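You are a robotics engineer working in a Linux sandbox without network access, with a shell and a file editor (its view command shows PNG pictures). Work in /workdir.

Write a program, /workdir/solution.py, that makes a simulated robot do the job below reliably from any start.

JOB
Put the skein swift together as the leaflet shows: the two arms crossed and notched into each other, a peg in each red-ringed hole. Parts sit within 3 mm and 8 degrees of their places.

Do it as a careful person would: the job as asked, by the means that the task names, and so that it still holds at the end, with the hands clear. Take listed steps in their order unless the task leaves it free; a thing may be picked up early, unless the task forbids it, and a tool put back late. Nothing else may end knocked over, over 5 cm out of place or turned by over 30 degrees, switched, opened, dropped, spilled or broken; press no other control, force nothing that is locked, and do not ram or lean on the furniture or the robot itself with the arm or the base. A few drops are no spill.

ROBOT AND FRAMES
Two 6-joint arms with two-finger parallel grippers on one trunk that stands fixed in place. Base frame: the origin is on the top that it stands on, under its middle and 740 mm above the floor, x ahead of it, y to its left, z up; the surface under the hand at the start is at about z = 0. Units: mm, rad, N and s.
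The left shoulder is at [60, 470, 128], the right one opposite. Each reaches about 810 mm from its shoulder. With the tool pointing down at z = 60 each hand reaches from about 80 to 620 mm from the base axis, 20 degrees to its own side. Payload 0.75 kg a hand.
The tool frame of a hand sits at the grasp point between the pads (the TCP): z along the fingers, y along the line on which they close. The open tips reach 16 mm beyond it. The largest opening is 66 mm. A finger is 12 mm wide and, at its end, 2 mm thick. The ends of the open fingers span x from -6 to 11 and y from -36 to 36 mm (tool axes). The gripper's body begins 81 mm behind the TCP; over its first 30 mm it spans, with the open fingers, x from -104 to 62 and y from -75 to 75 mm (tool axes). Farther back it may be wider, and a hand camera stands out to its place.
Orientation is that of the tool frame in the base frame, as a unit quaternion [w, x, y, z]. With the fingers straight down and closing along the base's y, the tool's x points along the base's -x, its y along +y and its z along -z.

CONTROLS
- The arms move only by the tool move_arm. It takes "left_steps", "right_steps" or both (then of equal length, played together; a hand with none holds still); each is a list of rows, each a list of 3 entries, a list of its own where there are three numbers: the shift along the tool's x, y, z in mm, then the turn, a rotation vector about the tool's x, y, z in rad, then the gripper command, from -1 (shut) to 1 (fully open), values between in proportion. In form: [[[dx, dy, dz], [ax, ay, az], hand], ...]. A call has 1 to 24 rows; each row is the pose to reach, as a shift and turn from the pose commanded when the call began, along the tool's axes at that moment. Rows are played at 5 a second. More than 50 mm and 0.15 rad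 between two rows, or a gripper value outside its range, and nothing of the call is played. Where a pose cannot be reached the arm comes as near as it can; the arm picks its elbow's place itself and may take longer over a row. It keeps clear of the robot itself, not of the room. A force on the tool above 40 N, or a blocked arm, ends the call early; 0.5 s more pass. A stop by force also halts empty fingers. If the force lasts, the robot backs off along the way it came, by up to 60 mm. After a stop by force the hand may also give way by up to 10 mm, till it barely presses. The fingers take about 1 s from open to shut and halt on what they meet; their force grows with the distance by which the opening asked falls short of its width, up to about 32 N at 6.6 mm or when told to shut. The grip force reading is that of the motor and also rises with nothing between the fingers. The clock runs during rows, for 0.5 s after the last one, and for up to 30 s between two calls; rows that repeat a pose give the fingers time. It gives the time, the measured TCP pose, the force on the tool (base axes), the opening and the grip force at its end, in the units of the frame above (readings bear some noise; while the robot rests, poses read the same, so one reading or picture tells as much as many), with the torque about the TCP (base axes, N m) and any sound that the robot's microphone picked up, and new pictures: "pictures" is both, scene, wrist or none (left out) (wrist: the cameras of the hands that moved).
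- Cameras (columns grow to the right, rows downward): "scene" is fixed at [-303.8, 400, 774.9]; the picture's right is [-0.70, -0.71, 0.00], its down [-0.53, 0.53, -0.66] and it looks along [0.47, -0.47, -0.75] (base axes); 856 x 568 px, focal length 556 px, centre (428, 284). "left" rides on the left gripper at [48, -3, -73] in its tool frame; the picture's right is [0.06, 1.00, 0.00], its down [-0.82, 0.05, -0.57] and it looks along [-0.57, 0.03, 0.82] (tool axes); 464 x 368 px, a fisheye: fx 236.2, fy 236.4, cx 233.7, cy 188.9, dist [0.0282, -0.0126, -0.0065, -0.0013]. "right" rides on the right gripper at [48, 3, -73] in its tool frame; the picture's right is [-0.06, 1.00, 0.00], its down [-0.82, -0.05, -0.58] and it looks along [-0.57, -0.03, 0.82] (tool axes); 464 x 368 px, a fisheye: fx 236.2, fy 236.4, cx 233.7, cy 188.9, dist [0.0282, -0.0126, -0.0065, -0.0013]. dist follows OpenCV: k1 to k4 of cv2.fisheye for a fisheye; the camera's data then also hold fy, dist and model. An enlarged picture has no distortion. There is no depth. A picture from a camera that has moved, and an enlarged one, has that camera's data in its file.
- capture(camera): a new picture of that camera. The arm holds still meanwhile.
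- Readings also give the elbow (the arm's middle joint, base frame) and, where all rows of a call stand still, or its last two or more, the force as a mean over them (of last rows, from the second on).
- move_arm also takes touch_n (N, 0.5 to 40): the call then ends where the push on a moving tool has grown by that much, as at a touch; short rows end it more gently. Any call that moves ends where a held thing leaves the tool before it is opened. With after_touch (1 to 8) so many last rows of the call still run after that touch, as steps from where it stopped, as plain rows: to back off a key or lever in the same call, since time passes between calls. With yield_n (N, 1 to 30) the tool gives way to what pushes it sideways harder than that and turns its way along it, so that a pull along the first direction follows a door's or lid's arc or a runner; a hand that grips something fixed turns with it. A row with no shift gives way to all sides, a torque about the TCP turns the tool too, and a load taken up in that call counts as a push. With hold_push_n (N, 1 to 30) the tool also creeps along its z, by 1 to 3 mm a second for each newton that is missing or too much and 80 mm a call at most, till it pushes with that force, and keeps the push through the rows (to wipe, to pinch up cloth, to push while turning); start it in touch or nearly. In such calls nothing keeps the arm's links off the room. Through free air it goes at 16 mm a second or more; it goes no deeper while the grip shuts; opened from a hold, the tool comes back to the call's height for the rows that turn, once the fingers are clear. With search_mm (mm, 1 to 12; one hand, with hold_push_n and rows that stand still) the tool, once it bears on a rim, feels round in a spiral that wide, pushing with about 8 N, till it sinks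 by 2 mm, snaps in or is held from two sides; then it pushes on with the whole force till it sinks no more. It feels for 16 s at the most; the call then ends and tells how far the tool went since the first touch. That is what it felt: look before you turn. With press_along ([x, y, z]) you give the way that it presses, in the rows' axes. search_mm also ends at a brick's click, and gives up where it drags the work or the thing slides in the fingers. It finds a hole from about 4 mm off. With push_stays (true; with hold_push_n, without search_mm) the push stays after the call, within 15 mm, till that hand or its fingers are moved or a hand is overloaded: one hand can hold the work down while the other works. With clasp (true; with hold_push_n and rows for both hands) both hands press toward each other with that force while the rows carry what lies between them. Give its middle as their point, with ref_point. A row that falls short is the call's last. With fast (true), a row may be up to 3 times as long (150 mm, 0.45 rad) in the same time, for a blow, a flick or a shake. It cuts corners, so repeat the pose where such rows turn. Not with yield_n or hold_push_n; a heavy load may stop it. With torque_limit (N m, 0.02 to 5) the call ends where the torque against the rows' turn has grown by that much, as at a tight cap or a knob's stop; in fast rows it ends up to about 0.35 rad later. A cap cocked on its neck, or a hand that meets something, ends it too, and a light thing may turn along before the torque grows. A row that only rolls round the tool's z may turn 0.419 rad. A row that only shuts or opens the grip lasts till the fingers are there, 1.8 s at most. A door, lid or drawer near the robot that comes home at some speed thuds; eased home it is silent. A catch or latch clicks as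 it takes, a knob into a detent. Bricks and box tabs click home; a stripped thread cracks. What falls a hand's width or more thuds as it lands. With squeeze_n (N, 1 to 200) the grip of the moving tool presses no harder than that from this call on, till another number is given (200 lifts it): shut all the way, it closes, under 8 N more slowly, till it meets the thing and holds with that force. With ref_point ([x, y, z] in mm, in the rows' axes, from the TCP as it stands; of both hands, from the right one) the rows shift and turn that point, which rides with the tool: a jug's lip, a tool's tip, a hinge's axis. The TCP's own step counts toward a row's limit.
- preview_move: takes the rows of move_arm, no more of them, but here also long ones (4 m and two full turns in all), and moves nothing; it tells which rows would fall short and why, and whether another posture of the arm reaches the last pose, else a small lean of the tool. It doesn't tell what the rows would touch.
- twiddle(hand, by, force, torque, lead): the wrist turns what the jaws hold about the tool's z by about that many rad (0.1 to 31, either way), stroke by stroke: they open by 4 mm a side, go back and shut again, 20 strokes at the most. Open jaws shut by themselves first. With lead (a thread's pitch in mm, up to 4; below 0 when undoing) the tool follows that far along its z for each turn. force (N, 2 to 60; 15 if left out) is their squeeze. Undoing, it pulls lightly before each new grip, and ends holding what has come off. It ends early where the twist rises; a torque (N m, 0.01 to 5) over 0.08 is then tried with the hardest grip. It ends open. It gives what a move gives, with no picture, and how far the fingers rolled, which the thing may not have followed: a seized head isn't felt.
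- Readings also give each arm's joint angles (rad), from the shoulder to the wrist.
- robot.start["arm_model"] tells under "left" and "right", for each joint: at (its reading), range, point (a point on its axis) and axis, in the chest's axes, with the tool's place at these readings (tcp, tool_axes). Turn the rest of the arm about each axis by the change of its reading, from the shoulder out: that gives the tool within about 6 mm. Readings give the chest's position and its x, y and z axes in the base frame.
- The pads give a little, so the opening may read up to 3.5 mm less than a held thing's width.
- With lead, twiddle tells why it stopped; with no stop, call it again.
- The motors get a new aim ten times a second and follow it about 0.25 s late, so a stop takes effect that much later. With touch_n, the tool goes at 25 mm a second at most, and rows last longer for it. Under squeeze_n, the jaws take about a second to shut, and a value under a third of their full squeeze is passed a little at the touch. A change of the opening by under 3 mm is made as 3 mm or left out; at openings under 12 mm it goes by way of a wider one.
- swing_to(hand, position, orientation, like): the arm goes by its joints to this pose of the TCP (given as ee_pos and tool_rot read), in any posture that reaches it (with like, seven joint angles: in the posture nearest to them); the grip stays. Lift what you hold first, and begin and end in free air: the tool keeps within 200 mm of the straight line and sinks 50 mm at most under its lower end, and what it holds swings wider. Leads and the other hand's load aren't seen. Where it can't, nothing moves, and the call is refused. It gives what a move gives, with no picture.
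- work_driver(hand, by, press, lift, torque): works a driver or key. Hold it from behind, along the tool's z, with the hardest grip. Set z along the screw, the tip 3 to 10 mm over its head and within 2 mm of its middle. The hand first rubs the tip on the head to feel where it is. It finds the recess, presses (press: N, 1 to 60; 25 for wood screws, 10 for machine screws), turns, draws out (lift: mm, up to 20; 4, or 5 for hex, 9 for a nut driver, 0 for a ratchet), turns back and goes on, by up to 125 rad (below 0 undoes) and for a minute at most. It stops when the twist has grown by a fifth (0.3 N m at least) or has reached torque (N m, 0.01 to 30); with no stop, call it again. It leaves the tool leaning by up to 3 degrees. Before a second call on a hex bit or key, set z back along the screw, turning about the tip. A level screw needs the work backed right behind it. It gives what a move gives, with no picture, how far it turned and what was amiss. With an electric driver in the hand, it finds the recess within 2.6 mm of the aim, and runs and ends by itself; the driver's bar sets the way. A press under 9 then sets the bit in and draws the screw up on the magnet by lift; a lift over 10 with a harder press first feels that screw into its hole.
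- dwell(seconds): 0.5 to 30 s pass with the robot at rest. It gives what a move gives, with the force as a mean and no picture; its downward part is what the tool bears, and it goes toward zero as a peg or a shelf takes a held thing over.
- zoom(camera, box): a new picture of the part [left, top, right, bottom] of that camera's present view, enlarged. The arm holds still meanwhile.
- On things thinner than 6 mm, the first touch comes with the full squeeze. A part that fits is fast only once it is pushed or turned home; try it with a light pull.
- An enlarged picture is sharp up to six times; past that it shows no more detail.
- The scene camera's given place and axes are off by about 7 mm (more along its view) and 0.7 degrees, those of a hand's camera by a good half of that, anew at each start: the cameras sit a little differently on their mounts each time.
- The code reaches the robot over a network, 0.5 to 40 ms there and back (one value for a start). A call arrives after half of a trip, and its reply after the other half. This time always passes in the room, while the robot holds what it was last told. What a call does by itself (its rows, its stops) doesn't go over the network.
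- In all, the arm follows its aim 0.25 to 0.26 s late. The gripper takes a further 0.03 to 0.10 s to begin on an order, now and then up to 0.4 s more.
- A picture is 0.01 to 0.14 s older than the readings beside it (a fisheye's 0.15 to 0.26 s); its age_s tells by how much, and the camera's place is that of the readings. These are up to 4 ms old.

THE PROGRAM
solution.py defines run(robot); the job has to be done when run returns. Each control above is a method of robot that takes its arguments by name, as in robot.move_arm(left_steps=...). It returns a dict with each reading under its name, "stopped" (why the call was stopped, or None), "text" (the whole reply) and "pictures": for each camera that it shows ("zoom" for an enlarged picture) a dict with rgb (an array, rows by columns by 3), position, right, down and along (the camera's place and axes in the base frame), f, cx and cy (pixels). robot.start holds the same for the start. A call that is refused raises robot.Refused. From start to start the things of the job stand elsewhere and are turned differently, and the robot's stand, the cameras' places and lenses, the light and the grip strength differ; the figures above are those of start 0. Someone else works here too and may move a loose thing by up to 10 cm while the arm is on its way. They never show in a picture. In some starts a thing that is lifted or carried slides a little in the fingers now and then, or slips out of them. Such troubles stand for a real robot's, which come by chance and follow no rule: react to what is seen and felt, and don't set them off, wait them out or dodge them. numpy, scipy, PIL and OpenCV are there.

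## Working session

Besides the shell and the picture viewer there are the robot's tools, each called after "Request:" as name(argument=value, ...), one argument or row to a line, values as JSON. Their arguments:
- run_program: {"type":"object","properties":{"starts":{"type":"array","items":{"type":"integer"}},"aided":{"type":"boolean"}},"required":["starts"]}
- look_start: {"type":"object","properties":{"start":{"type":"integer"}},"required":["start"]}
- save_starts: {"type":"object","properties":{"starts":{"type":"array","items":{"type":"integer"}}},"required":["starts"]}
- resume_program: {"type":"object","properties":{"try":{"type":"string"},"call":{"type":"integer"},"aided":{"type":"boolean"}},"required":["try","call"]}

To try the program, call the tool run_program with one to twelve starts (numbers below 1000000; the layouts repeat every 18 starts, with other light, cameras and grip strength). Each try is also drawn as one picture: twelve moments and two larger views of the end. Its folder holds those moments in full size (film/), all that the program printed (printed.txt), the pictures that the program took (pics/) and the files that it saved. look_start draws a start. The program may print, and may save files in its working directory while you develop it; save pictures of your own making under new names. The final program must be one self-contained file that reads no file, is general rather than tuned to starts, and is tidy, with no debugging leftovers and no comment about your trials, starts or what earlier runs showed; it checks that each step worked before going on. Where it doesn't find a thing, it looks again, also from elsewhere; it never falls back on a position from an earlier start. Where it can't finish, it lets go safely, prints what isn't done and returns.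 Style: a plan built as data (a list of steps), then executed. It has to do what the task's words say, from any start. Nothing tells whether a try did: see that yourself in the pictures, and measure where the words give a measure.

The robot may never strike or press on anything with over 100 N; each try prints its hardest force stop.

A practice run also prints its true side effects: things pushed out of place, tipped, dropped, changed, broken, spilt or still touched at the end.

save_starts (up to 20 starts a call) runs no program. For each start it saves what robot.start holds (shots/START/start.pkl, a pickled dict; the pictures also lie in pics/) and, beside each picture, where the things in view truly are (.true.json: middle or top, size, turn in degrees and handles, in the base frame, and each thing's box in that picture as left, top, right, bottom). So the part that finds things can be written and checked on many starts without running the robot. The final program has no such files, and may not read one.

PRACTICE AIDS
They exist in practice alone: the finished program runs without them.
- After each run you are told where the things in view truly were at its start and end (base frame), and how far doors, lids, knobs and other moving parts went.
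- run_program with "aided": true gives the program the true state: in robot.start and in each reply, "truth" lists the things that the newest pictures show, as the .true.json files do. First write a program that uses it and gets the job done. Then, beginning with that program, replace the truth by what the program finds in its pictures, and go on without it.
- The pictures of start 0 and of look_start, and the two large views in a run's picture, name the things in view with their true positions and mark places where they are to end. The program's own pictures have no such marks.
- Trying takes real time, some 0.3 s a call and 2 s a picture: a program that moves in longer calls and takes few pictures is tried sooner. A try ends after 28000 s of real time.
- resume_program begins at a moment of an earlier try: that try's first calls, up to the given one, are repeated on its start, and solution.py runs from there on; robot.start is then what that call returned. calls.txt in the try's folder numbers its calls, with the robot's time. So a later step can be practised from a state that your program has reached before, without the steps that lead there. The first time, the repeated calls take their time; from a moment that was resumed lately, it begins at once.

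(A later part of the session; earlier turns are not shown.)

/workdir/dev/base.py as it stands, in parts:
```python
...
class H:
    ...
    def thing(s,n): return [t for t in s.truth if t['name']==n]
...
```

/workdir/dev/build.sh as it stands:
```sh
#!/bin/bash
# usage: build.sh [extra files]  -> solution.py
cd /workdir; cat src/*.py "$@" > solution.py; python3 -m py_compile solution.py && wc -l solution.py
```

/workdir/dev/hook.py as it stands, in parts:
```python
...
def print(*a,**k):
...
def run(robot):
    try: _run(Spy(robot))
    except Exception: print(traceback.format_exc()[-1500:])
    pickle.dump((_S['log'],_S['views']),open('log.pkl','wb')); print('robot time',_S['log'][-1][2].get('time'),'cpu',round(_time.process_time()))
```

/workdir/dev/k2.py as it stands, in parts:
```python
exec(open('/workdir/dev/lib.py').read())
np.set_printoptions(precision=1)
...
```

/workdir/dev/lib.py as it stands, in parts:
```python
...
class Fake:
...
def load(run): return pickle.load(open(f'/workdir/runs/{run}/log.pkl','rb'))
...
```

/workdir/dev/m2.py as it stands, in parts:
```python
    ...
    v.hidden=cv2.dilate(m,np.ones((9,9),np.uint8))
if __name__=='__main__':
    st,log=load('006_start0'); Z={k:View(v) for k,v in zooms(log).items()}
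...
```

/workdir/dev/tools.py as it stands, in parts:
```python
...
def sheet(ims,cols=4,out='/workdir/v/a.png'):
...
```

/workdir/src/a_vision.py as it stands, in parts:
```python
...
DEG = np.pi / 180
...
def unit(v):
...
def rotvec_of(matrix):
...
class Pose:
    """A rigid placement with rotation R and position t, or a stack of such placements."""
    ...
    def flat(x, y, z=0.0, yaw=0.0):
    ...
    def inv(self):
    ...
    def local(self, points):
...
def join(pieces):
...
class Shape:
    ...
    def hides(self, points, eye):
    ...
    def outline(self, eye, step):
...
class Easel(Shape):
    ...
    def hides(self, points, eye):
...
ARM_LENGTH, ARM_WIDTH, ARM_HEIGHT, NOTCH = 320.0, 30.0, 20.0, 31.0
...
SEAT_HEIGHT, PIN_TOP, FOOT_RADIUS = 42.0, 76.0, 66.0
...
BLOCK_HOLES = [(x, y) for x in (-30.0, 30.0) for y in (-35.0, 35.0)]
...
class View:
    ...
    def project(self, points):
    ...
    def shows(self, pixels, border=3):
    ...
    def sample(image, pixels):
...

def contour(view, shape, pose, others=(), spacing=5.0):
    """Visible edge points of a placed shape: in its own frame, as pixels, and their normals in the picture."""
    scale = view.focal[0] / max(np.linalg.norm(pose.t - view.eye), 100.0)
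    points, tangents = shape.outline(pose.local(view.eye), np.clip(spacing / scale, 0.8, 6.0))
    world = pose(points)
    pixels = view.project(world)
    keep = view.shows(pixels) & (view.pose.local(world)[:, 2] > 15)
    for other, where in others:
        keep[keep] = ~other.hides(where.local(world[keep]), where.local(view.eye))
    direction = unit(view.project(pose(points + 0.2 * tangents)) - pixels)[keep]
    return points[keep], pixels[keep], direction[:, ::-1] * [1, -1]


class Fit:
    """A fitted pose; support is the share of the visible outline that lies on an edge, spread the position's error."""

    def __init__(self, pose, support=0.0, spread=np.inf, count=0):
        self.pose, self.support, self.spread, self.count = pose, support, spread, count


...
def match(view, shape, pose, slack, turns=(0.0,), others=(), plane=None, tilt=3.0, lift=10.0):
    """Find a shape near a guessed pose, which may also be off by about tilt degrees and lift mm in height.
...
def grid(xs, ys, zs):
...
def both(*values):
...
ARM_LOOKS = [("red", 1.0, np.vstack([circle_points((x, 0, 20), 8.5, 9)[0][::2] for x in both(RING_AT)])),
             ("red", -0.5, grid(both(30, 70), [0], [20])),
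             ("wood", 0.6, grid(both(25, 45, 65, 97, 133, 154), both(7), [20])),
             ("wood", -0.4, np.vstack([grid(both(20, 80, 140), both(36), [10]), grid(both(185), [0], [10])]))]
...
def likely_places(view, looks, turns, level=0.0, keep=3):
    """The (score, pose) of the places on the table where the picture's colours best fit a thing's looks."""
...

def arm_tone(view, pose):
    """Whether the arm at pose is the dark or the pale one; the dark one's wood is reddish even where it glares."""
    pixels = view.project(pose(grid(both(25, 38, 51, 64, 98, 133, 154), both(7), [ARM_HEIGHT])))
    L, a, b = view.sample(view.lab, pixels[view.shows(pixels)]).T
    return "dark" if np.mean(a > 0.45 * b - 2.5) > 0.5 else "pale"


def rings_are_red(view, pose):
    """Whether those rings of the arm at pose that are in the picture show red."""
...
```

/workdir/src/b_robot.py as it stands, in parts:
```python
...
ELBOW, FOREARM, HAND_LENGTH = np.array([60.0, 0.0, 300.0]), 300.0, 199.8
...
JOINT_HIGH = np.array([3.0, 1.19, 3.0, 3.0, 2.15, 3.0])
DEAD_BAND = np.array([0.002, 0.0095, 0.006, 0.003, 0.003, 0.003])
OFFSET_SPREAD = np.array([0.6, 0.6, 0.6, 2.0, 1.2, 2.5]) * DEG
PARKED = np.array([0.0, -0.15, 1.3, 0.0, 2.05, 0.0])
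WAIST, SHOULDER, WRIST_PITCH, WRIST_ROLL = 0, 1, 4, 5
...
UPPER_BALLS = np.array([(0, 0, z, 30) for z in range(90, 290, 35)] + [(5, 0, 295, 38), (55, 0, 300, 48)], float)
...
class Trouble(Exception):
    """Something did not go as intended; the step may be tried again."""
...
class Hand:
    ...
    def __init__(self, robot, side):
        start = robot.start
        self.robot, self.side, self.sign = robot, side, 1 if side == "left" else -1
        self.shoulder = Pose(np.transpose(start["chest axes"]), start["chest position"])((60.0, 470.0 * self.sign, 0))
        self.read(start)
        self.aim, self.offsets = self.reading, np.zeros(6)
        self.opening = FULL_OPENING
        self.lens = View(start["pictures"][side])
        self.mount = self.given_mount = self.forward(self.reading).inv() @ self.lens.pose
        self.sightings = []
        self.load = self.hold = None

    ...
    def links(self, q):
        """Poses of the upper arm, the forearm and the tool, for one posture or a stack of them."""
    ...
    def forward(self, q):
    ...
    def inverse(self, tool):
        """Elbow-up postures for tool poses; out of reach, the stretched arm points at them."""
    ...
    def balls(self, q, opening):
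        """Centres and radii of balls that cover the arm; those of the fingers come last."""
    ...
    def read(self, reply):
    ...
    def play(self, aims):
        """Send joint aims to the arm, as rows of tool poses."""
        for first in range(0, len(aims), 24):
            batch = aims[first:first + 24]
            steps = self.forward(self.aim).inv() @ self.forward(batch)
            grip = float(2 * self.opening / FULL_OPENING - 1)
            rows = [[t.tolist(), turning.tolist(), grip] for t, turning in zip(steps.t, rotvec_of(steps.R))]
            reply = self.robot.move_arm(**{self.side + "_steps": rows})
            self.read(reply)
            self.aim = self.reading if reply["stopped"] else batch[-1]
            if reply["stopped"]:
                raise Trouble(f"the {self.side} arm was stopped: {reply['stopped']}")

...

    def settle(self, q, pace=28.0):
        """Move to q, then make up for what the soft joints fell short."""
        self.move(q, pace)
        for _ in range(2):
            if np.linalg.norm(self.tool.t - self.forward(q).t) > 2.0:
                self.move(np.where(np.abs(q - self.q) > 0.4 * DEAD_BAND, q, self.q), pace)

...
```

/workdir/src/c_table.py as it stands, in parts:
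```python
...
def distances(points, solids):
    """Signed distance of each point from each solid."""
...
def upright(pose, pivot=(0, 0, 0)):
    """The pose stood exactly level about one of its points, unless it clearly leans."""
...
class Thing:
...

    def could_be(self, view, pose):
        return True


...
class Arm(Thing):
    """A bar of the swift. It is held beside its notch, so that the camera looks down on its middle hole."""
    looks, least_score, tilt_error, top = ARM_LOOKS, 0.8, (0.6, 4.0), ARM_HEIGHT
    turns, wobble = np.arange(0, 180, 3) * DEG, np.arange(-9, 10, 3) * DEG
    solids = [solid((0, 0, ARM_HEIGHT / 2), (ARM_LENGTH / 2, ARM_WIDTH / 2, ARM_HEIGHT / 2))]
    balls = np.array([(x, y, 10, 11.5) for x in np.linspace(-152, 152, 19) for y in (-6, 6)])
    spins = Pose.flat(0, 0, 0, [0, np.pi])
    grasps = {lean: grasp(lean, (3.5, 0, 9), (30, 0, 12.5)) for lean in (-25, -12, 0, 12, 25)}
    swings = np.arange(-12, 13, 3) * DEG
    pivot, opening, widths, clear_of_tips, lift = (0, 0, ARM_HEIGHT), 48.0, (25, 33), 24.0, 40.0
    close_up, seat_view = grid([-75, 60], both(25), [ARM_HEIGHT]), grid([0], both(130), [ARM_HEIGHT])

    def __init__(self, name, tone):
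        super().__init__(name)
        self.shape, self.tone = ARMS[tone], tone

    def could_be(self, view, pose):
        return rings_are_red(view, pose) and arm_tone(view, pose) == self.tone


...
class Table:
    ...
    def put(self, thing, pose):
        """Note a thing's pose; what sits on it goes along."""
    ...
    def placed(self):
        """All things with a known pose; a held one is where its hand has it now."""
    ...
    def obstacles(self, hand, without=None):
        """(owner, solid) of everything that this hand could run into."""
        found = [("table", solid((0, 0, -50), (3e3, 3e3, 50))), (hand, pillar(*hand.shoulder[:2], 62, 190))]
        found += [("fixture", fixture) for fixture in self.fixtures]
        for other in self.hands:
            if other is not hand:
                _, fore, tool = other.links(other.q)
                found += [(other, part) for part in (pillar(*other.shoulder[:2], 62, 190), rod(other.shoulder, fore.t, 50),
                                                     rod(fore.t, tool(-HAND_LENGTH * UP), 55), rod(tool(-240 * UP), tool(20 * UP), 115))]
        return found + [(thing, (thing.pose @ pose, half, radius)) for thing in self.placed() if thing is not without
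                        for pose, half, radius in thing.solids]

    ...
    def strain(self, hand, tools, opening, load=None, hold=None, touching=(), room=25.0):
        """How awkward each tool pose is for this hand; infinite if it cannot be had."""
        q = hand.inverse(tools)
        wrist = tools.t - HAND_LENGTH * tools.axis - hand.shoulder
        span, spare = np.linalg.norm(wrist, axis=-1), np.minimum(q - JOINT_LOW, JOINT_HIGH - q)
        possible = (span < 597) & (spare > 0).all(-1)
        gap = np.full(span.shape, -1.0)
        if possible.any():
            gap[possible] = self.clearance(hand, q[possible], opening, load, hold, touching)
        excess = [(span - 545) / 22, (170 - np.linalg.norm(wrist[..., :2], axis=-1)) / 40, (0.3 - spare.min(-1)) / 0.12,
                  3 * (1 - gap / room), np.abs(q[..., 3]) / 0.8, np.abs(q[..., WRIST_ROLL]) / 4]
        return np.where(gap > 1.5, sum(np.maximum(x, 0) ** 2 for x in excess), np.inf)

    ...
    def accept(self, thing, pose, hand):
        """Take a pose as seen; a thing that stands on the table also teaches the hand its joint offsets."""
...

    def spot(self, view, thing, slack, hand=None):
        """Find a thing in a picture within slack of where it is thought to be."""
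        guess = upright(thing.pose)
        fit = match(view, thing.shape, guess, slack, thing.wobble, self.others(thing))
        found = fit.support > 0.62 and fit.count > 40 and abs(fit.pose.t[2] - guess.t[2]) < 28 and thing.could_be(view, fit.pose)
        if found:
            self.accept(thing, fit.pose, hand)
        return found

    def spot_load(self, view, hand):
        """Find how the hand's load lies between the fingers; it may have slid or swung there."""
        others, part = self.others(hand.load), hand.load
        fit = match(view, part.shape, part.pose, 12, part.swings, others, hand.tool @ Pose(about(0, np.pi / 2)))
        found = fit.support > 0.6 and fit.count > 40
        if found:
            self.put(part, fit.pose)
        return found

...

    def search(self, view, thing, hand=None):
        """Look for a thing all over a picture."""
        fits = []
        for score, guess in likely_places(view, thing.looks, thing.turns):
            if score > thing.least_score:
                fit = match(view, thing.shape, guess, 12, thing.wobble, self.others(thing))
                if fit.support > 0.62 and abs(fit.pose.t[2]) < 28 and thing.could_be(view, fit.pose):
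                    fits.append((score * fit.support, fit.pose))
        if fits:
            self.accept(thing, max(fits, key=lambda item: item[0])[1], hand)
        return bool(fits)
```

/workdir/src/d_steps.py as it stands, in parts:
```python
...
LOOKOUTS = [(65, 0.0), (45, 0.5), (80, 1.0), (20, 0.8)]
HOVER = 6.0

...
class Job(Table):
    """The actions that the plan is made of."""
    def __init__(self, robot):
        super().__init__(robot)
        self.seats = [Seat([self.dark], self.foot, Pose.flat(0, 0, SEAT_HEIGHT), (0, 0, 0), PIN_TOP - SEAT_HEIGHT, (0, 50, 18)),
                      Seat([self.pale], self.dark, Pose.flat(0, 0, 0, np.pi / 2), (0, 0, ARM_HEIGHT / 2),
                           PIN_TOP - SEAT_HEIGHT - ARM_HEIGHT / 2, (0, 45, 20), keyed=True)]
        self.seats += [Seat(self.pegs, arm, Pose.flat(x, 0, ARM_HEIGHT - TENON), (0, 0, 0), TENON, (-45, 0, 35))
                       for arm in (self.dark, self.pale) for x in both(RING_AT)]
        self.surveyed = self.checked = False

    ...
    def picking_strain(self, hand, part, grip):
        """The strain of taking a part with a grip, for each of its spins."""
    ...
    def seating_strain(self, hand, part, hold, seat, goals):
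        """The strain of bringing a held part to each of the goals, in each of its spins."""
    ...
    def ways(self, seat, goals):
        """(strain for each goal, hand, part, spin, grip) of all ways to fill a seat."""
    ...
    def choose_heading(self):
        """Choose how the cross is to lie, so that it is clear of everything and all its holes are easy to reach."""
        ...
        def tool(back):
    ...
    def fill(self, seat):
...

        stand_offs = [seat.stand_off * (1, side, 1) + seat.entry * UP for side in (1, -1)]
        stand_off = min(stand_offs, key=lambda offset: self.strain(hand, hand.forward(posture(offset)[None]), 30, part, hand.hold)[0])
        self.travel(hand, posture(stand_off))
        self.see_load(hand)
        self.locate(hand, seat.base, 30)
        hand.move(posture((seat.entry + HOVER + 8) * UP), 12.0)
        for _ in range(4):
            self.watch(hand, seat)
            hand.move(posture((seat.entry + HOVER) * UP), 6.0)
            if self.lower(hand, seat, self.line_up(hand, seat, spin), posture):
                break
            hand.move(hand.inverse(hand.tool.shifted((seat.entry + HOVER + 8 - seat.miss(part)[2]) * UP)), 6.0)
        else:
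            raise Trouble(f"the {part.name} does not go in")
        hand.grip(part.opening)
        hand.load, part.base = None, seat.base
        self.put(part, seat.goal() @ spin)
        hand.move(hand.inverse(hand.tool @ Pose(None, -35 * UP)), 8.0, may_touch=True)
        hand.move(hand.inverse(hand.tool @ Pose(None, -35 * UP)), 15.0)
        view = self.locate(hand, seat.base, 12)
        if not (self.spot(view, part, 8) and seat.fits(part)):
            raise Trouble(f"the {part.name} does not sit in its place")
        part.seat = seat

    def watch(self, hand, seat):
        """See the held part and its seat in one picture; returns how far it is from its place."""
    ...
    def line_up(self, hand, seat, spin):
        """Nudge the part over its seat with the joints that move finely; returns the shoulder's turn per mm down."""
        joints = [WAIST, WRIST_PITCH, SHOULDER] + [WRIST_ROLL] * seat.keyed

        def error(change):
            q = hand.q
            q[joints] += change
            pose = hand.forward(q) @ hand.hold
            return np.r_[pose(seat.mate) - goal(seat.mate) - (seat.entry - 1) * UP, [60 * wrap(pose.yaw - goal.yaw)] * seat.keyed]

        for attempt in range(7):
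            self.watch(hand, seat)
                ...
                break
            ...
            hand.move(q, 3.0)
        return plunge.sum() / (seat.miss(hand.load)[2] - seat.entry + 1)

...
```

```bash
cd /workdir && python3 - <<'E'
p='src/b_robot.py'; s=open(p).read()
s=s.replace("DEAD_BAND = np.array([0.002, 0.0095, 0.006, 0.003, 0.003, 0.003])","DEAD_BAND = np.array([0.002, 0.012, 0.008, 0.004, 0.005, 0.004])")
s=s.replace('''        self.aim, self.offsets = self.reading, np.zeros(6)
''','''        self.aim, self.aim_lost, self.offsets = self.reading, np.zeros(6, bool), np.zeros(6)
        self.lags = np.array([-DEAD_BAND, DEAD_BAND])
''')
a=s.index("            self.aim = self.reading if reply"); b=s.index("    def settle(")
s=s[:a]+'''            self.aim = batch[-1]
            if reply["stopped"]:
                self.aim, self.aim_lost = self.reading.copy(), np.ones(6, bool)
                raise Trouble(f"the {self.side} arm was stopped: {reply['stopped']}")

    def move(self, q, pace=28.0, may_touch=False):
        """Go straight through joint space to q, at most pace mm a row.

        Friction makes a joint trail its aim. How far it does so each way is learnt from slow, free moves.
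        """
        change, before = q - self.q, self.reading
        moving, way = np.abs(change) > 0.0008, ((change > 0).astype(int), np.arange(6))
        goal = np.where(moving, q - self.offsets + self.lags[way], self.aim)
        start = goal - change * moving
        course = self.forward(np.linspace(start, goal, 17))
        speed = max(np.linalg.norm(np.diff(course.t, axis=0), axis=1).max() / pace,
                    np.linalg.norm(rotvec_of(course.R[:-1].swapaxes(1, 2) @ course.R[1:]), axis=1).max() / (pace / 240))
        strides = np.ones(int(np.ceil(16 * speed)) + 2)
        strides[[0, -1]] = 0.4
        share = np.r_[np.cumsum(strides) / strides.sum(), 1]
        self.play(start + share[:, None] * (goal - start))
        if not may_touch and pace < 25:
            shortfall = (q - self.q) * moving
            found = self.aim_lost & moving & ((self.reading - before) * np.sign(change) > 0.01)
            self.aim, self.aim_lost = self.aim - shortfall * found, self.aim_lost & ~found
            self.lags[way] += 0.5 * shortfall * ~found

'''+s[b:]
open(p,'w').write(s)

p='src/a_vision.py'; s=open(p).read()
a=s.index('def contour('); b=s.index('class Fit')
s=s[:a]+'''def in_sight(view, points, others):
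    """Which points are in the picture and not behind any of the other (shape, pose)."""
    seen = view.shows(view.project(points)) & (view.pose.local(points)[:, 2] > 15)
    for shape, pose in others:
        seen[seen] = ~shape.hides(pose.local(points[seen]), pose.local(view.eye))
    return seen


def contour(view, shape, pose, others=(), spacing=5.0):
    """Visible edge points of a placed shape: in its own frame, as pixels, and their normals in the picture."""
    scale = view.focal[0] / max(np.linalg.norm(pose.t - view.eye), 100.0)
    points, tangents = shape.outline(pose.local(view.eye), np.clip(spacing / scale, 0.8, 6.0))
    seen = in_sight(view, pose(points), others)
    pixels = view.project(pose(points[seen]))
    direction = unit(view.project(pose(points[seen] + 0.2 * tangents[seen])) - pixels)
    return points[seen], pixels, direction[:, ::-1] * [1, -1]


'''+s[b:]
a=s.index('def arm_tone(')
s=s[:a]+'''def colours_at(view, points, others):
    """L, a and b of those points that are in sight."""
    return view.sample(view.lab, view.project(points))[in_sight(view, points, others)].T
'''
open(p,'w').write(s)

p='src/c_table.py'; s=open(p).read()
s=s.replace('''    def could_be(self, view, pose):
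        return True''','''    def could_be(self, view, pose, others):
        return True''')
s=s.replace('''    def could_be(self, view, pose):
        return rings_are_red(view, pose) and arm_tone(view, pose) == self.tone
''','''    def could_be(self, view, pose, others):
        """Its rings have to be red, and its wood of the right tone: the dark one is reddish even where it glares."""
        _, redness, _ = colours_at(view, pose(ARM_LOOKS[0][2]), others)
        _, a, b = colours_at(view, pose(ARM_LOOKS[2][2]), others)
        dark = 2 * np.sum(a > 0.45 * b - 2.5) > len(a)
        return 2 * np.sum(redness > 24) >= len(redness) and dark == (self.tone == "dark")
''')
a=s.index('    def spot(self'); b=s.index('    def spot_load')
s=s[:a]+'''    def fit_near(self, view, thing, guess, slack):
        """The thing's fit within slack of a guessed pose, or None if it does not show there."""
        others = self.others(thing)
        fit = match(view, thing.shape, guess, slack, thing.wobble, others)
        good = fit.support > 0.62 and fit.count > 40 and abs(fit.pose.t[2] - guess.t[2]) < 28
        return fit if good and thing.could_be(view, fit.pose, others) else None

    def spot(self, view, thing, slack, hand=None):
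        """Find a thing in a picture within slack of where it is thought to be."""
        fit = self.fit_near(view, thing, upright(thing.pose), slack)
        if fit:
            self.accept(thing, fit.pose, hand)
        return bool(fit)

'''+s[b:]
a=s.index('    def search(self')
s=s[:a]+'''    def search(self, view, thing, hand=None):
        """Look for a thing all over a picture."""
        places = likely_places(view, thing.looks, thing.turns, SEAT_HEIGHT if thing.seat else 0.0)
        fits = [(score, self.fit_near(view, thing, guess, 12)) for score, guess in places if score > thing.least_score]
        fits = [(score * fit.support, fit.pose) for score, fit in fits if fit]
        if fits:
            self.accept(thing, max(fits, key=lambda item: item[0])[1], hand)
        return bool(fits)
'''
s=s.replace("close_up, seat_view = grid([-75, 60], both(25), [ARM_HEIGHT])","close_up, seat_view = grid([-75, 160], both(25), [ARM_HEIGHT])")
s=s.replace("excess = [(span - 545) / 22,","excess = [(span - 545) / 22, (span - 400) / 200,")
open(p,'w').write(s)

p='src/d_steps.py'; s=open(p).read()
s=s.replace("TENON, (-45, 0, 35))","TENON, (-15, 32, 25))")
s=s.replace("HOVER = 6.0","HOVER = 7.0")
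a=s.index("        for attempt in range(7):"); b=s.index("        return plunge.sum()")
s=s[:a]+'''        self.watch(hand, seat)
        nudged = False
        for attempt in range(16):
            goal = seat.goal() @ spin
            change = least_squares(error, np.zeros(len(joints)), x_scale=0.01).x
            plunge = change * (np.array(joints) == SHOULDER)
            if np.linalg.norm(np.delete(error(plunge), 2)) > 0.3 + 0.03 * attempt:
                q, nudged = hand.q, True
                q[joints] += change - plunge
                hand.move(q, 3.0)
            elif nudged:
                self.watch(hand, seat)
                nudged = False
            else:
                break
        self.placed()
'''+s[b:]
open(p,'w').write(s)
E
cat > dev/p1.py <<'E'
exec(open('/workdir/dev/lib.py').read())
def mkjob(s):
    st,T=start(s); J=Job(Fake(st))
    if 'leaflet' not in T: T['leaflet']=None
    for h in J.hands: h.reading=PARKED.copy()
    for t,n in ((J.foot,'foot'),(J.dark,'dark'),(J.pale,'pale'),(J.block,'block'),(J.leaflet,'leaflet')): t.pose=T.get(n)
    for peg,(x,y) in zip(J.pegs,BLOCK_HOLES): peg.pose,peg.base=J.block.pose@Pose.flat(x,y,11),J.block
    return J
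if __name__=='__main__':
  for s in map(int,sys.argv[1:]):
    J=mkjob(s); t0=time.time(); J.choose_heading(); o=f"{s} head {J.seats[0].goal().yaw/DEG:.0f} {time.time()-t0:.1f}s"
    for seat in J.seats:
        W=J.ways(seat,seat.goal()); w=min(W,key=lambda w:w[0]); part=w[2]
        other=min([x[0] for x in W if x[1] is not w[1]],default=np.inf)
        lean=[k for k,g in part.grasps.items() if g is w[4]][0]
        o+=f" | {w[1].side[0]}{lean} {w[0]:.1f} ({other:.1f})"
        J.put(part,seat.goal()); part.seat=seat; part.base=seat.base
    print(o)
E
python3 dev/p1.py $(seq 0 17)
```

```text
0 head 135 2.8s | l-12 1.4 (inf) | l-12 1.2 (inf) | r22 0.0 (6.4) | r22 0.1 (5.3) | r31 0.2 (inf) | r22 0.2 (inf)
1 head 30 2.3s | l-12 0.9 (inf) | l-25 0.7 (inf) | r22 0.3 (inf) | r31 0.2 (inf) | r22 0.5 (inf) | r22 0.8 (inf)
2 head 15 2.6s | l0 5.4 (inf) | r-25 1.4 (inf) | l22 0.6 (inf) | l22 0.7 (inf) | l22 0.7 (inf) | l22 1.0 (inf)
3 head 113 2.5s | l12 0.6 (inf) | l0 0.7 (inf) | r22 0.4 (6.0) | r22 0.8 (inf) | r22 0.8 (inf) | r22 0.6 (inf)
4 head 128 2.6s | l-12 1.0 (inf) | l-12 1.0 (inf) | r22 0.0 (inf) | r22 0.2 (inf) | r22 0.4 (inf) | r22 0.6 (inf)
5 head 30 3.0s | l-12 0.9 (inf) | l-25 0.7 (inf) | r22 0.1 (2.3) | r22 0.2 (inf) | r22 0.4 (inf) | r22 0.9 (inf)
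6 head 60 2.4s | r-12 0.9 (inf) | r-12 1.0 (inf) | l22 0.5 (inf) | l22 0.3 (inf) | l22 0.8 (inf) | l22 0.6 (inf)
7 head 45 3.3s | l0 0.5 (inf) | l12 0.6 (inf) | r22 0.0 (1.5) | r31 0.5 (1.0) | r22 0.0 (2.6) | r31 0.7 (2.7)
8 head 113 2.8s | l25 1.7 (inf) | l-25 6.3 (inf) | r22 0.2 (9.9) | r22 1.1 (9.1) | r22 0.7 (inf) | r22 0.6 (inf)
9 head 37 2.2s | l0 0.5 (inf) | l0 0.4 (inf) | r22 0.3 (inf) | r31 0.7 (inf) | r22 0.2 (inf) | r22 1.2 (inf)
10 head 37 3.5s | l0 1.1 (inf) | l12 0.6 (inf) | r22 0.0 (1.9) | r31 0.3 (4.7) | r22 0.0 (4.6) | r22 0.6 (inf)
11 head 128 2.8s | l-12 1.1 (inf) | l-12 0.9 (inf) | r22 0.0 (7.2) | r22 0.2 (8.0) | r22 0.2 (7.7) | r22 0.5 (inf)
12 head 128 2.6s | l-12 0.8 (inf) | l-12 0.7 (inf) | r22 0.0 (3.9) | r22 0.3 (inf) | r22 0.4 (inf) | r22 0.5 (inf)
13 head 52 1.6s | r25 2.5 (inf) | r-25 inf (inf) | l31 1.3 (inf) | l31 0.3 (inf) | l40 8.5 (inf) | l22 0.1 (inf)
14 head 52 1.9s | l0 0.3 (inf) | l0 0.3 (inf) | r22 0.0 (inf) | r40 1.4 (inf) | r22 0.3 (inf) | r31 1.2 (inf)
15 head 30 2.5s | l-12 0.9 (inf) | l12 0.7 (inf) | r22 0.1 (inf) | r22 0.2 (inf) | r22 0.5 (inf) | r22 0.9 (inf)
16 head 128 2.2s | r0 0.4 (inf) | r0 0.3 (inf) | l40 1.3 (4.3) | l22 0.0 (4.0) | l31 0.1 (3.8) | l31 1.2 (inf)
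17 head 105 1.6s | r-25 8.9 (inf) | r-25 3.4 (inf) | l40 11.2 (inf) | l31 0.1 (inf) | l31 1.3 (inf) | l31 1.0 (inf)
```

```bash
cd /workdir && python3 - <<'E'
p='src/c_table.py'; s=open(p).read()
s=s.replace("_, fore, tool = other.links(other.q)","_, fore, tool = other.links(other.q if other.load else PARKED)")
s=s.replace('''"""(owner, solid) of everything that this hand could run into."""''','''"""(owner, solid) of everything that this hand could run into; the other arm makes way unless it holds a part."""''')
open(p,'w').write(s)
E
cat > dev/p2.py <<'E'
__name__='x'; exec(open('/workdir/dev/p1.py').read())
def why(J,h,tool,opening,load=None,hold=None,touching=()):
    q=h.inverse(tool); span=np.linalg.norm(tool.t-HAND_LENGTH*tool.axis-h.shoulder)
    c,r=h.balls(q,opening); tips=len(r)-10
    if load: c=np.vstack([c,(tool@hold)(load.balls[:,:3])]); r=np.r_[r,load.balls[:,3]]
    ow,so=zip(*J.obstacles(h,load)); g=distances(c,so)-r[:,None]; g[:len(UPPER_BALLS),ow.index(h)]=1e9; g[tips:,[i for i,o in enumerate(ow) if o in touching]]=1e9
    i,j=np.unravel_index(g.argmin(),g.shape)
    return f"span {span:.0f} q {q.round(1)} gap {g.min():.0f} ball {i}/{tips} {getattr(ow[j],'name',ow[j] if isinstance(ow[j],str) else 'arm')}"
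for s in map(int,sys.argv[1:]):
    J=mkjob(s); J.choose_heading(); print(s,[(t.name,t.pose.t[:2],round(t.pose.yaw/DEG)) for t in J.things[:5] if t.pose])
    for seat in J.seats[:2]:
        part=seat.parts[0]; h=min(J.hands,key=lambda h:np.linalg.norm(h.shoulder-part.pose.t))
        for lean,g in part.grasps.items():
            pk=J.picking_strain(h,part,g); se=J.seating_strain(h,part,g.inv(),seat,seat.goal())
            print(' ',part.name,lean,pk,se,why(J,h,part.pose@part.spins[pk.argmin()]@g,48,touching=(part,'table')),'||',why(J,h,seat.goal()@part.spins[se.argmin()]@g,48,part,g.inv(),(J.foot,J.dark,J.pale,'table')))
        J.put(part,seat.goal()); part.seat=seat; part.base=seat.base
E
python3 dev/p2.py 13 17 2 8
```

```text
13 [('foot', array([413.,  12.]), 65), ('dark arm', array([ 320., -216.]), 177), ('pale arm', array([ 381., -354.]), 161), ('peg block', array([438., 195.]), 94), ('leaflet', array([184.,  86.]), 91)]
  dark arm -25 [ inf 0.31] [inf inf] span 460 q [0.6 0.5 1.6 0.3 1.4 0.5] gap 26 ball 21/32 dark arm || span 728 q [0.9 1.2 0.2 0.  2.2 0. ] gap 9 ball 21/32 foot
  dark arm -12 [0.76 0.12] [inf inf] span 429 q [0.6 0.4 1.8 0.1 1.1 0.6] gap 53 ball 21/32 dark arm || span 687 q [0.9 1.2 0.2 0.  2.  0. ] gap 18 ball 79/32 peg block
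  dark arm 0 [0.41 0.05] [inf inf] span 398 q [0.7 0.3 1.9 0.  0.9 0.8] gap 56 ball 40/32 pale arm || span 645 q [0.9 1.2 0.2 0.  1.8 0. ] gap 18 ball 79/32 peg block
  dark arm 12 [0.54 0.18] [inf inf] span 368 q [ 0.8  0.2  2.  -0.2  0.8  1. ] gap 37 ball 29/32 leaflet || span 602 q [ 0.9  1.   0.4 -0.   1.5  0. ] gap 18 ball 79/32 peg block
  dark arm 25 [0.72 0.89] [1.78  inf] span 410 q [ 0.7  0.4  1.9  0.3  1.3 -2.6] gap 32 ball 19/32 dark arm || span 555 q [ 0.9  0.8  1.  -0.   0.9  0. ] gap 18 ball 79/32 peg block
  pale arm -25 [1.13 0.21] [inf inf] span 448 q [0.2 0.5 1.7 0.2 1.4 0.4] gap 26 ball 21/32 pale arm || span 623 q [ 1.1  1.2  0.2 -0.4  1.8 -1.4] gap -11 ball 9/32 leaflet
  pale arm -12 [0.48 0.07] [inf inf] span 414 q [0.2 0.4 1.8 0.1 1.1 0.5] gap 53 ball 21/32 pale arm || span 618 q [ 1.1  1.2  0.2 -0.2  1.8 -1.5] gap 9 ball 79/32 leaflet
  pale arm 0 [0.47 0.03] [inf inf] span 380 q [0.3 0.2 2.  0.  0.9 0.6] gap 58 ball 19/32 pale arm || span 614 q [ 1.   1.2  0.2  0.   1.8 -1.5] gap 9 ball 79/32 leaflet
  pale arm 12 [0.58 0.14] [inf inf] span 346 q [ 0.4  0.2  2.1 -0.2  0.7  0.8] gap 47 ball 19/32 pale arm || span 612 q [ 0.9  1.2  0.2  0.2  1.8 -1.5] gap 9 ball 79/32 leaflet
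  pale arm 25 [0.7  0.87] [inf inf] span 393 q [ 0.3  0.3  1.9  0.2  1.3 -2.7] gap 32 ball 19/32 pale arm || span 610 q [ 0.8  1.2  0.2  0.4  1.8 -1.6] gap 9 ball 79/32 leaflet
17 [('foot', array([434.,  39.]), 114), ('dark arm', array([ 441., -215.]), -162), ('pale arm', array([ 424., -327.]), -174), ('peg block', array([394., 231.]), 97), ('leaflet', array([185.,  91.]), 83)]
  dark arm -25 [0.8 inf] [ inf 8.07] span 351 q [ 0.7  0.2  2.1 -0.4  0.4 -2.5] gap 26 ball 21/32 dark arm || span 575 q [0.8 0.9 0.8 0.4 1.3 2. ] gap 6 ball 42/32 peg 2
  dark arm -12 [0.81 0.94] [inf inf] span 395 q [ 0.6  0.3  1.9 -0.1  0.7 -2.7] gap 40 ball 35/32 pale arm || span 695 q [ 1.   1.2  0.2 -0.2  1.9 -0.8] gap 6 ball 79/32 peg 2
  dark arm 0 [2.59 0.35] [inf inf] span 500 q [0.6 0.6 1.4 0.  1.2 0.3] gap 53 ball 40/32 pale arm || span 667 q [ 1.   1.2  0.2  0.   1.8 -0.9] gap 6 ball 79/32 peg 2
  dark arm 12 [4.25 0.13] [inf inf] span 458 q [ 0.6  0.5  1.6 -0.1  0.8  0.3] gap 47 ball 19/32 dark arm || span 639 q [ 0.9  1.2  0.2  0.2  1.6 -0.9] gap 6 ball 79/32 peg 2
  dark arm 25 [5.36 0.16] [inf inf] span 413 q [ 0.6  0.4  1.8 -0.3  0.5  0.5] gap 32 ball 19/32 dark arm || span 610 q [ 0.9  1.2  0.2  0.4  1.5 -0.9] gap 6 ball 79/32 peg 2
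  pale arm -25 [1.46 0.52] [2.85  inf] span 514 q [0.3 0.7 1.3 0.1 1.6 0.2] gap 26 ball 21/32 pale arm || span 554 q [ 1.1  0.8  1.  -0.4  1.1 -2.2] gap 14 ball 78/32 leaflet
  pale arm -12 [0.69 0.22] [inf inf] span 474 q [0.3 0.5 1.5 0.  1.3 0.2] gap 53 ball 21/32 pale arm || span 588 q [ 1.   0.9  0.7 -0.1  1.4 -2.4] gap 14 ball 78/32 leaflet
  pale arm 0 [2.6  0.05] [inf inf] span 434 q [0.4 0.4 1.7 0.  1.  0.2] gap 58 ball 19/32 pale arm || span 621 q [ 1.   1.2  0.2  0.   1.8 -2.4] gap 14 ball 78/32 leaflet
  pale arm 12 [4.57 0.02] [inf inf] span 392 q [ 0.4  0.3  1.9 -0.1  0.7  0.3] gap 47 ball 19/32 pale arm || span 653 q [ 0.9  1.2  0.2  0.1  1.9 -2.4] gap 14 ball 78/32 leaflet
  pale arm 25 [6.01 0.31] [inf inf] span 347 q [ 0.4  0.2  2.1 -0.3  0.4  0.6] gap 32 ball 19/32 pale arm || span 686 q [ 0.9  1.2  0.2  0.3  2.1 -2.4] gap 14 ball 78/32 leaflet
2 [('foot', array([ 77., 156.]), 90), ('dark arm', array([ 122., -100.]), -171), ('pale arm', array([  53., -248.]), 166), ('peg block', array([190., 341.]), 112)]
  dark arm -25 [inf 0.4] [inf inf] span 436 q [1.1 0.4 1.7 0.4 1.2 0.8] gap 26 ball 21/32 dark arm || span 681 q [1.4 1.2 0.2 0.4 1.9 1.2] gap 50 ball 25/32 foot
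  dark arm -12 [ inf 0.18] [inf inf] span 416 q [1.2 0.4 1.8 0.2 1.1 1. ] gap 53 ball 21/32 dark arm || span 665 q [1.4 1.2 0.2 0.2 1.8 1.2] gap 51 ball 25/32 foot
  dark arm 0 [0.27 0.11] [inf inf] span 398 q [1.3 0.3 1.9 0.  0.9 1.2] gap 45 ball 29/32 fixture || span 651 q [1.5 1.2 0.2 0.  1.8 1.2] gap 42 ball 26/32 fixture
  dark arm 12 [0.45 0.3 ] [inf inf] span 383 q [ 1.4  0.3  2.  -0.3  0.9  1.4] gap 27 ball 29/32 fixture || span 637 q [ 1.6  1.2  0.2 -0.2  1.7  1.3] gap 31 ball 13/32 fixture
  dark arm 25 [0.78 1.29] [inf inf] span 403 q [ 1.3  0.4  1.9  0.4  1.1 -2.3] gap 32 ball 19/32 dark arm || span 624 q [ 1.6  1.2  0.2 -0.4  1.7  1.3] gap -4 ball 13/32 fixture
  pale arm -25 [0.31 0.63] [inf 1.1] span 290 q [ 2.   0.1  2.3 -0.4  1.1 -0.6] gap 26 ball 21/32 pale arm || span 524 q [1.5 0.6 1.3 0.2 0.9 2.7] gap 21 ball 30/32 fixture
  pale arm -12 [0.16 0.3 ] [ inf 3.53] span 269 q [ 1.9 -0.1  2.4 -0.2  0.9 -0.8] gap 53 ball 21/32 pale arm || span 568 q [1.5 0.8 0.9 0.1 1.2 2.8] gap 35 ball 41/32 fixture
  pale arm 0 [0.11 0.23] [inf inf] span 251 q [ 1.7 -0.1  2.5  0.   0.8 -1.2] gap 58 ball 19/32 pale arm || span 672 q [ 1.6  1.2  0.2  0.   1.8 -0.3] gap 22 ball 29/32 fixture
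  pale arm 12 [0.37 0.48] [inf inf] span 237 q [ 1.6 -0.2  2.5  0.3  0.7 -1.6] gap 47 ball 19/32 pale arm || span 631 q [ 1.5  1.2  0.2  0.1  1.6 -0.3] gap 36 ball 29/32 fixture
  pale arm 25 [1.08 0.86] [inf inf] span 254 q [ 1.8 -0.   2.5 -0.5  1.   2.4] gap 32 ball 19/32 pale arm || span 586 q [ 1.5  0.9  0.7  0.1  1.1 -0.4] gap 36 ball 29/32 fixture
8 [('foot', array([136., -85.]), -100), ('dark arm', array([148., 203.]), -1), ('pale arm', array([150., 275.]), 7), ('peg block', array([  97., -272.]), -96), ('leaflet', array([403., -84.]), -70)]
  dark arm -25 [0.31 1.84] [3.16  inf] span 348 q [-0.9  0.2  2.1 -0.4  1.1 -0.7] gap 19 ball 35/32 pale arm || span 458 q [-1.5  0.4  1.6  0.2  0.7  2.7] gap 9 ball 36/32 fixture
  dark arm -12 [0.15 0.91] [ 2. inf] span 327 q [-1.   0.1  2.2 -0.2  1.  -0.9] gap 20 ball 34/32 pale arm || span 503 q [-1.5  0.5  1.4  0.1  1.   2.8] gap 21 ball 21/32 fixture
  dark arm 0 [0.1  0.62] [3.4 inf] span 308 q [-1.1  0.   2.3  0.   0.8 -1.1] gap 19 ball 34/32 pale arm || span 545 q [-1.5  0.7  1.1  0.   1.4  2.9] gap 22 ball 77/32 fixture
  dark arm 12 [0.34 0.78] [inf 2.4] span 292 q [-1.3  0.   2.3  0.3  0.8 -1.5] gap 18 ball 34/32 pale arm || span 566 q [-1.4  0.8  0.9  0.1  1.2 -0.3] gap 22 ball 44/32 fixture
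  dark arm 25 [1.06 1.19] [ inf 0.59] span 278 q [-1.4  0.   2.4  0.6  0.8 -1.9] gap 17 ball 35/32 pale arm || span 520 q [-1.5  0.6  1.3  0.2  0.8 -0.4] gap 22 ball 44/32 fixture
  pale arm -25 [0.28 0.64] [ inf 6.06] span 286 q [-0.7  0.1  2.4 -0.4  1.1 -0.6] gap 26 ball 21/32 pale arm || span 554 q [-1.2  0.8  1.  -0.4  1.4 -1.5] gap 4 ball 78/32 leaflet
  pale arm -12 [0.15 0.3 ] [ inf 6.41] span 264 q [-0.8 -0.1  2.4 -0.2  0.9 -0.8] gap 53 ball 21/32 pale arm || span 561 q [-1.3  0.8  1.  -0.2  1.4 -1.7] gap 4 ball 78/32 leaflet
  pale arm 0 [0.1  0.24] [ inf 7.22] span 246 q [-1.  -0.1  2.5  0.   0.8 -1.1] gap 58 ball 19/32 pale arm || span 569 q [-1.4  0.8  0.9  0.   1.5 -1.8] gap 4 ball 78/32 leaflet
  pale arm 12 [0.36 0.49] [7.73 8.56] span 230 q [-1.2 -0.2  2.6  0.3  0.7 -1.5] gap 47 ball 19/32 pale arm || span 573 q [-1.4  0.8  0.9 -0.2  1.4  1.4] gap 4 ball 43/32 leaflet
  pale arm 25 [1.09 0.85] [6.58  inf] span 249 q [-0.9 -0.1  2.5 -0.5  1.   2.4] gap 32 ball 19/32 pale arm || span 561 q [-1.3  0.8  1.  -0.4  1.3  1.5] gap 4 ball 43/32 leaflet
```

```bash
cd /workdir && cat > dev/p3.py <<'E'
__name__='x'; exec(open('/workdir/dev/p1.py').read())
np.set_printoptions(precision=0,linewidth=220)
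for s in map(int,sys.argv[1:]):
    J=mkjob(s); H=np.arange(0,180,7.5); headings=Pose.flat(*J.foot.pose.t,H*DEG); poses={J.foot:headings}; print(s); print(' '.join(f"{x:4.0f}" for x in H))
    for seat in J.seats:
        goals=poses[seat.parts[0]]=poses[seat.base]@seat.place
        print(' '.join(f"{x:4.1f}" if x<99 else '   -' for x in np.min([np.full(len(H),100.)]+[w[0] for w in J.ways(seat,goals)],0)))
E
python3 dev/p3.py 13 17 2 8; python3 - <<'E'
exec(open('/workdir/dev/lib.py').read())
sheet([start(s)[0]['pictures']['scene']['rgb'][...,::-1] for s in (13,17,2,8)],2)
E
```

```text
13
   0    8   15   22   30   38   45   52   60   68   75   82   90   98  105  112  120  128  135  142  150  158  165  172
   -    -    -    -    -  4.7  2.6  2.5    -    -    -    -    -    -  7.2  2.3  3.6    -    -    -    -    -    -    -
   -    -  7.9  2.1  3.4    -    -    -    -    -    -    -    -    -    -    -    -  4.6  2.5  2.5    -    -    -    -
 0.5  0.7  0.6  0.6  0.7  0.6  0.6  1.3  1.9  2.5  3.7  5.6 10.1    -    -    -    -    -    -  8.9  6.3  4.8  3.8  3.0
 2.3  2.0  1.4  0.7  0.5  0.4  0.3  0.3  0.2  0.2  0.1  0.2  0.2  0.2  0.1  0.0  0.0  0.0  0.1  0.1  0.3  0.3  0.4  0.5
10.1    -    -    -    -    -    -  8.9  6.3  4.8  3.8  3.0  2.3  2.0  1.4  0.7  0.5  0.4  0.3  0.3  0.2  0.2  0.1  0.2
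 0.2  0.2  0.1  0.0  0.0  0.0  0.1  0.1  0.3  0.3  0.4  0.5  0.5  0.7  0.6  0.6  0.7  0.6  0.6  1.3  1.9  2.5  3.7  5.6
17
   0    8   15   22   30   38   45   52   60   68   75   82   90   98  105  112  120  128  135  142  150  158  165  172
 9.0  6.2  3.7  2.2  1.8  1.8  4.7    -  6.8  2.1  2.5    -    -    -  8.9    -    -    -    -    -    -    -    -    -
   -    -  9.1    -    -    -    -    -    -    -    -    -  8.5  5.8  3.4  1.8  1.5  1.5  4.4    -  6.5  1.8  2.4    -
 0.1  0.2  0.2  0.3  0.3  0.4  0.4  0.6  1.5  1.7  3.0  6.2  8.4  9.4 11.2    -    -    -    - 11.3  7.9  4.9  3.1  2.4
 1.9  1.7  1.3  0.7  0.5  0.4  0.4  0.3  0.3  0.2  0.2  0.1  0.1  0.1  0.1  0.1  0.0  0.0  0.0  0.0  0.0  0.1  0.1  0.1
 8.4  9.4 11.2    -    -    -    - 11.3  7.9  4.9  3.1  2.4  1.9  1.7  1.3  0.7  0.5  0.4  0.4  0.3  0.3  0.2  0.2  0.1
 0.1  0.1  0.1  0.1  0.0  0.0  0.0  0.0  0.0  0.1  0.1  0.1  0.1  0.2  0.2  0.3  0.3  0.4  0.4  0.6  1.5  1.7  3.0  6.2
2
   0    8   15   22   30   38   45   52   60   68   75   82   90   98  105  112  120  128  135  142  150  158  165  172
 5.5  5.5  5.4  5.4  5.4 10.9    -    -    -    -    -    - 10.7  5.3  1.5  1.4  1.5  1.8  2.6  4.3  5.4  5.4  5.4  5.4
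10.8  5.5  1.4  1.4  1.3  1.6  2.4  4.0    -    -    -    -    -    -    -    -    -    -    -    -    -    -    -    -
 0.4  0.4  0.6  0.8  1.0  1.6  4.4    -    -    -    -  3.9  0.9  0.6  0.4  0.4  0.4  0.4  0.4  0.4  0.4  0.4  0.4  0.4
 0.4  0.4  0.4  0.4  0.4  0.4  0.4  0.4  0.6  0.7  0.8  0.8  0.8  0.8  0.8  0.7  0.7  0.5  0.4  0.4  0.4  0.4  0.4  0.4
 0.9  0.6  0.4  0.4  0.4  0.4  0.4  0.4  0.4  0.4  0.4  0.4  0.4  0.4  0.4  0.4  0.4  0.4  0.4  0.4  0.6  0.7  0.8  0.8
 0.8  0.8  0.8  0.7  0.7  0.5  0.4  0.4  0.4  0.4  0.4  0.4  0.4  0.4  0.6  0.8  1.0  1.6  4.4    -    -    -    -  3.9
8
   0    8   15   22   30   38   45   52   60   68   75   82   90   98  105  112  120  128  135  142  150  158  165  172
 5.9  7.7  7.7  6.5  5.4  3.9  2.2  3.1    -    -  6.1    -    -    -  2.8  1.7  7.2    -    -    -    -    -    -    -
   -    -  3.0  1.7  7.2    -    -    -    -    -    -    -  5.7  7.5  7.5  6.3  5.4  3.8  2.1  3.5    -    -  6.9    -
 0.9  0.3  0.2  0.2  0.2  0.2  0.2  0.2  0.2  0.2  0.2  0.2  0.2  0.2  0.2  0.2  0.2  0.2  0.2  0.2  0.2  0.2  0.2  0.2
 0.2  0.2  0.3  0.3  0.3  0.3  0.3  0.4  0.4  0.4  0.4  0.4  0.4  0.4  0.4  1.1  2.5  8.7    -    -    -    -    -  4.6
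 0.2  0.2  0.2  0.2  0.2  0.2  0.2  0.2  0.2  0.2  0.2  0.2  0.2  0.2  0.3  0.3  0.3  0.3  0.3  0.4  0.4  0.4  0.4  0.4
 0.4  0.4  0.4  1.1  2.5  8.7    -    -    -    -    -  4.6  0.9  0.3  0.2  0.2  0.2  0.2  0.2  0.2  0.2  0.2  0.2  0.2
```

View /workdir/v/a.png

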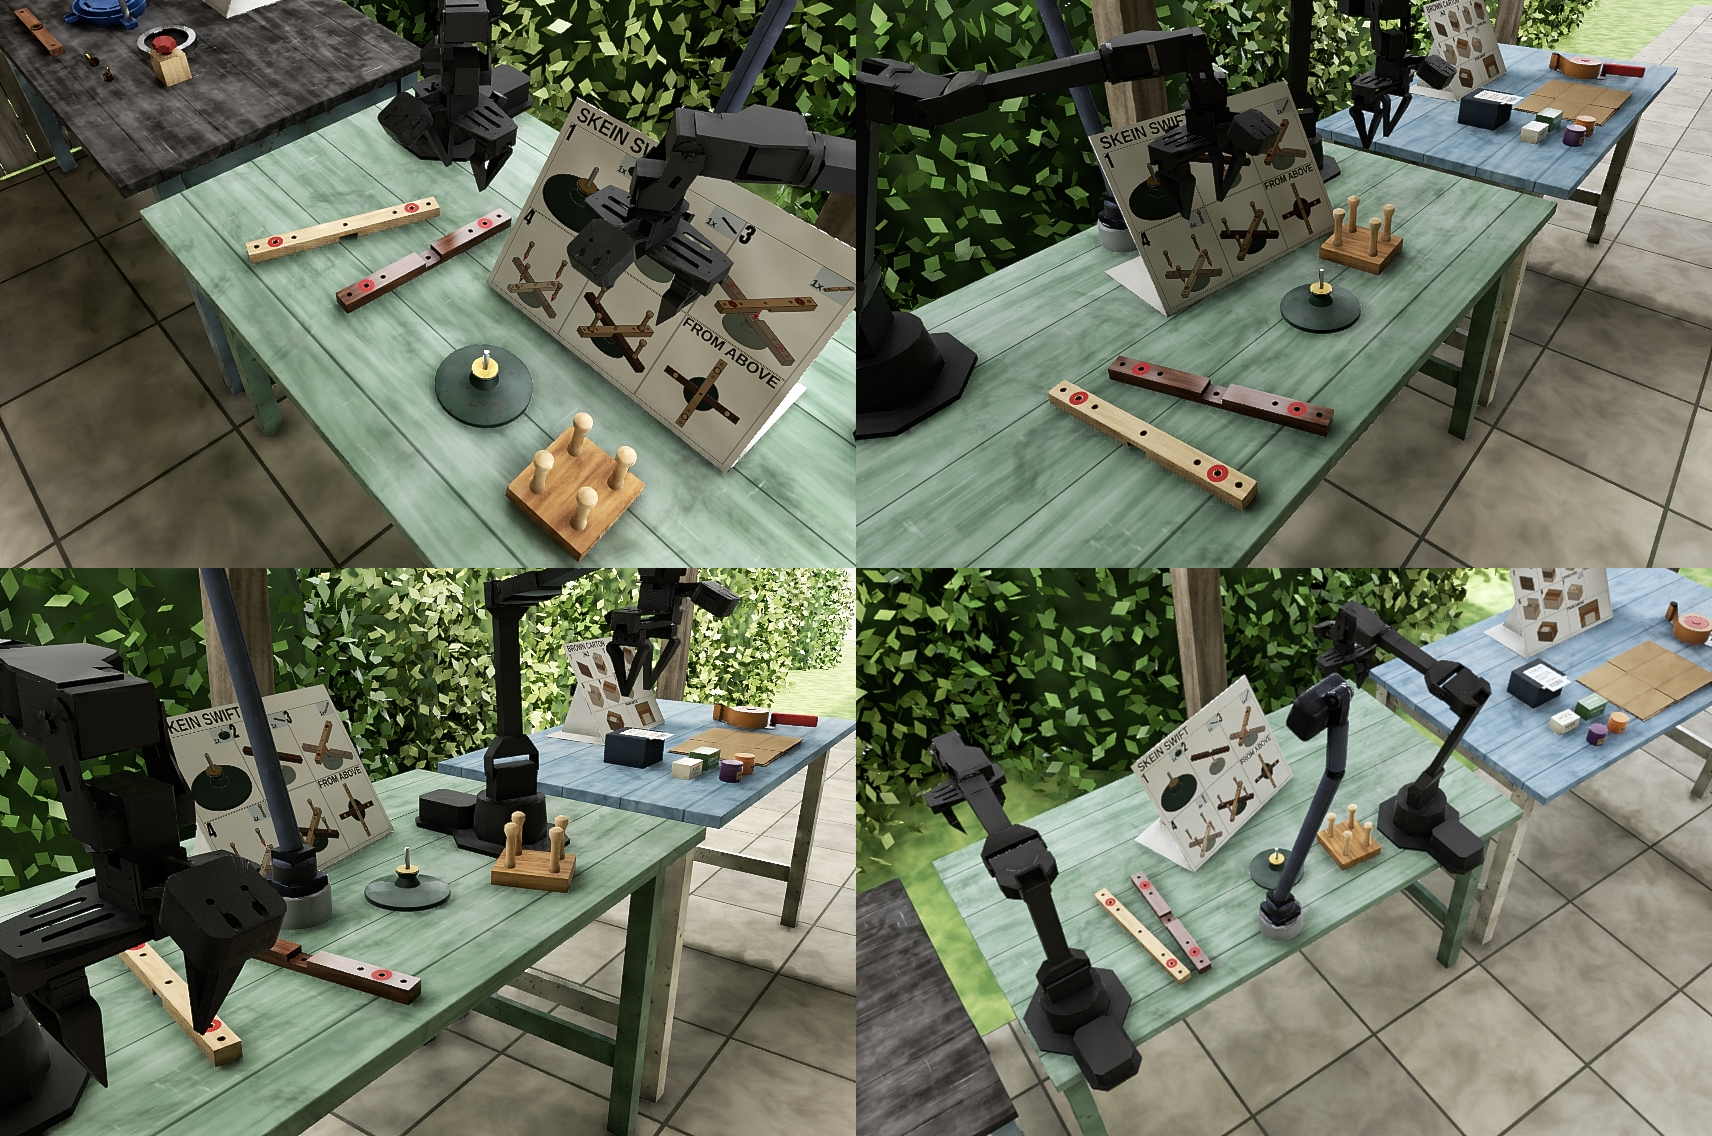

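```bash
cd /workdir && sed -i "s/_S\['log'\]\[-1\]\[2\].get('time')/[r['time'] for _,_,r in _S['log'] if 'time' in r][-1]/" dev/hook.py && dev/build.sh dev/hook.py
```

```text
1449 solution.py
```

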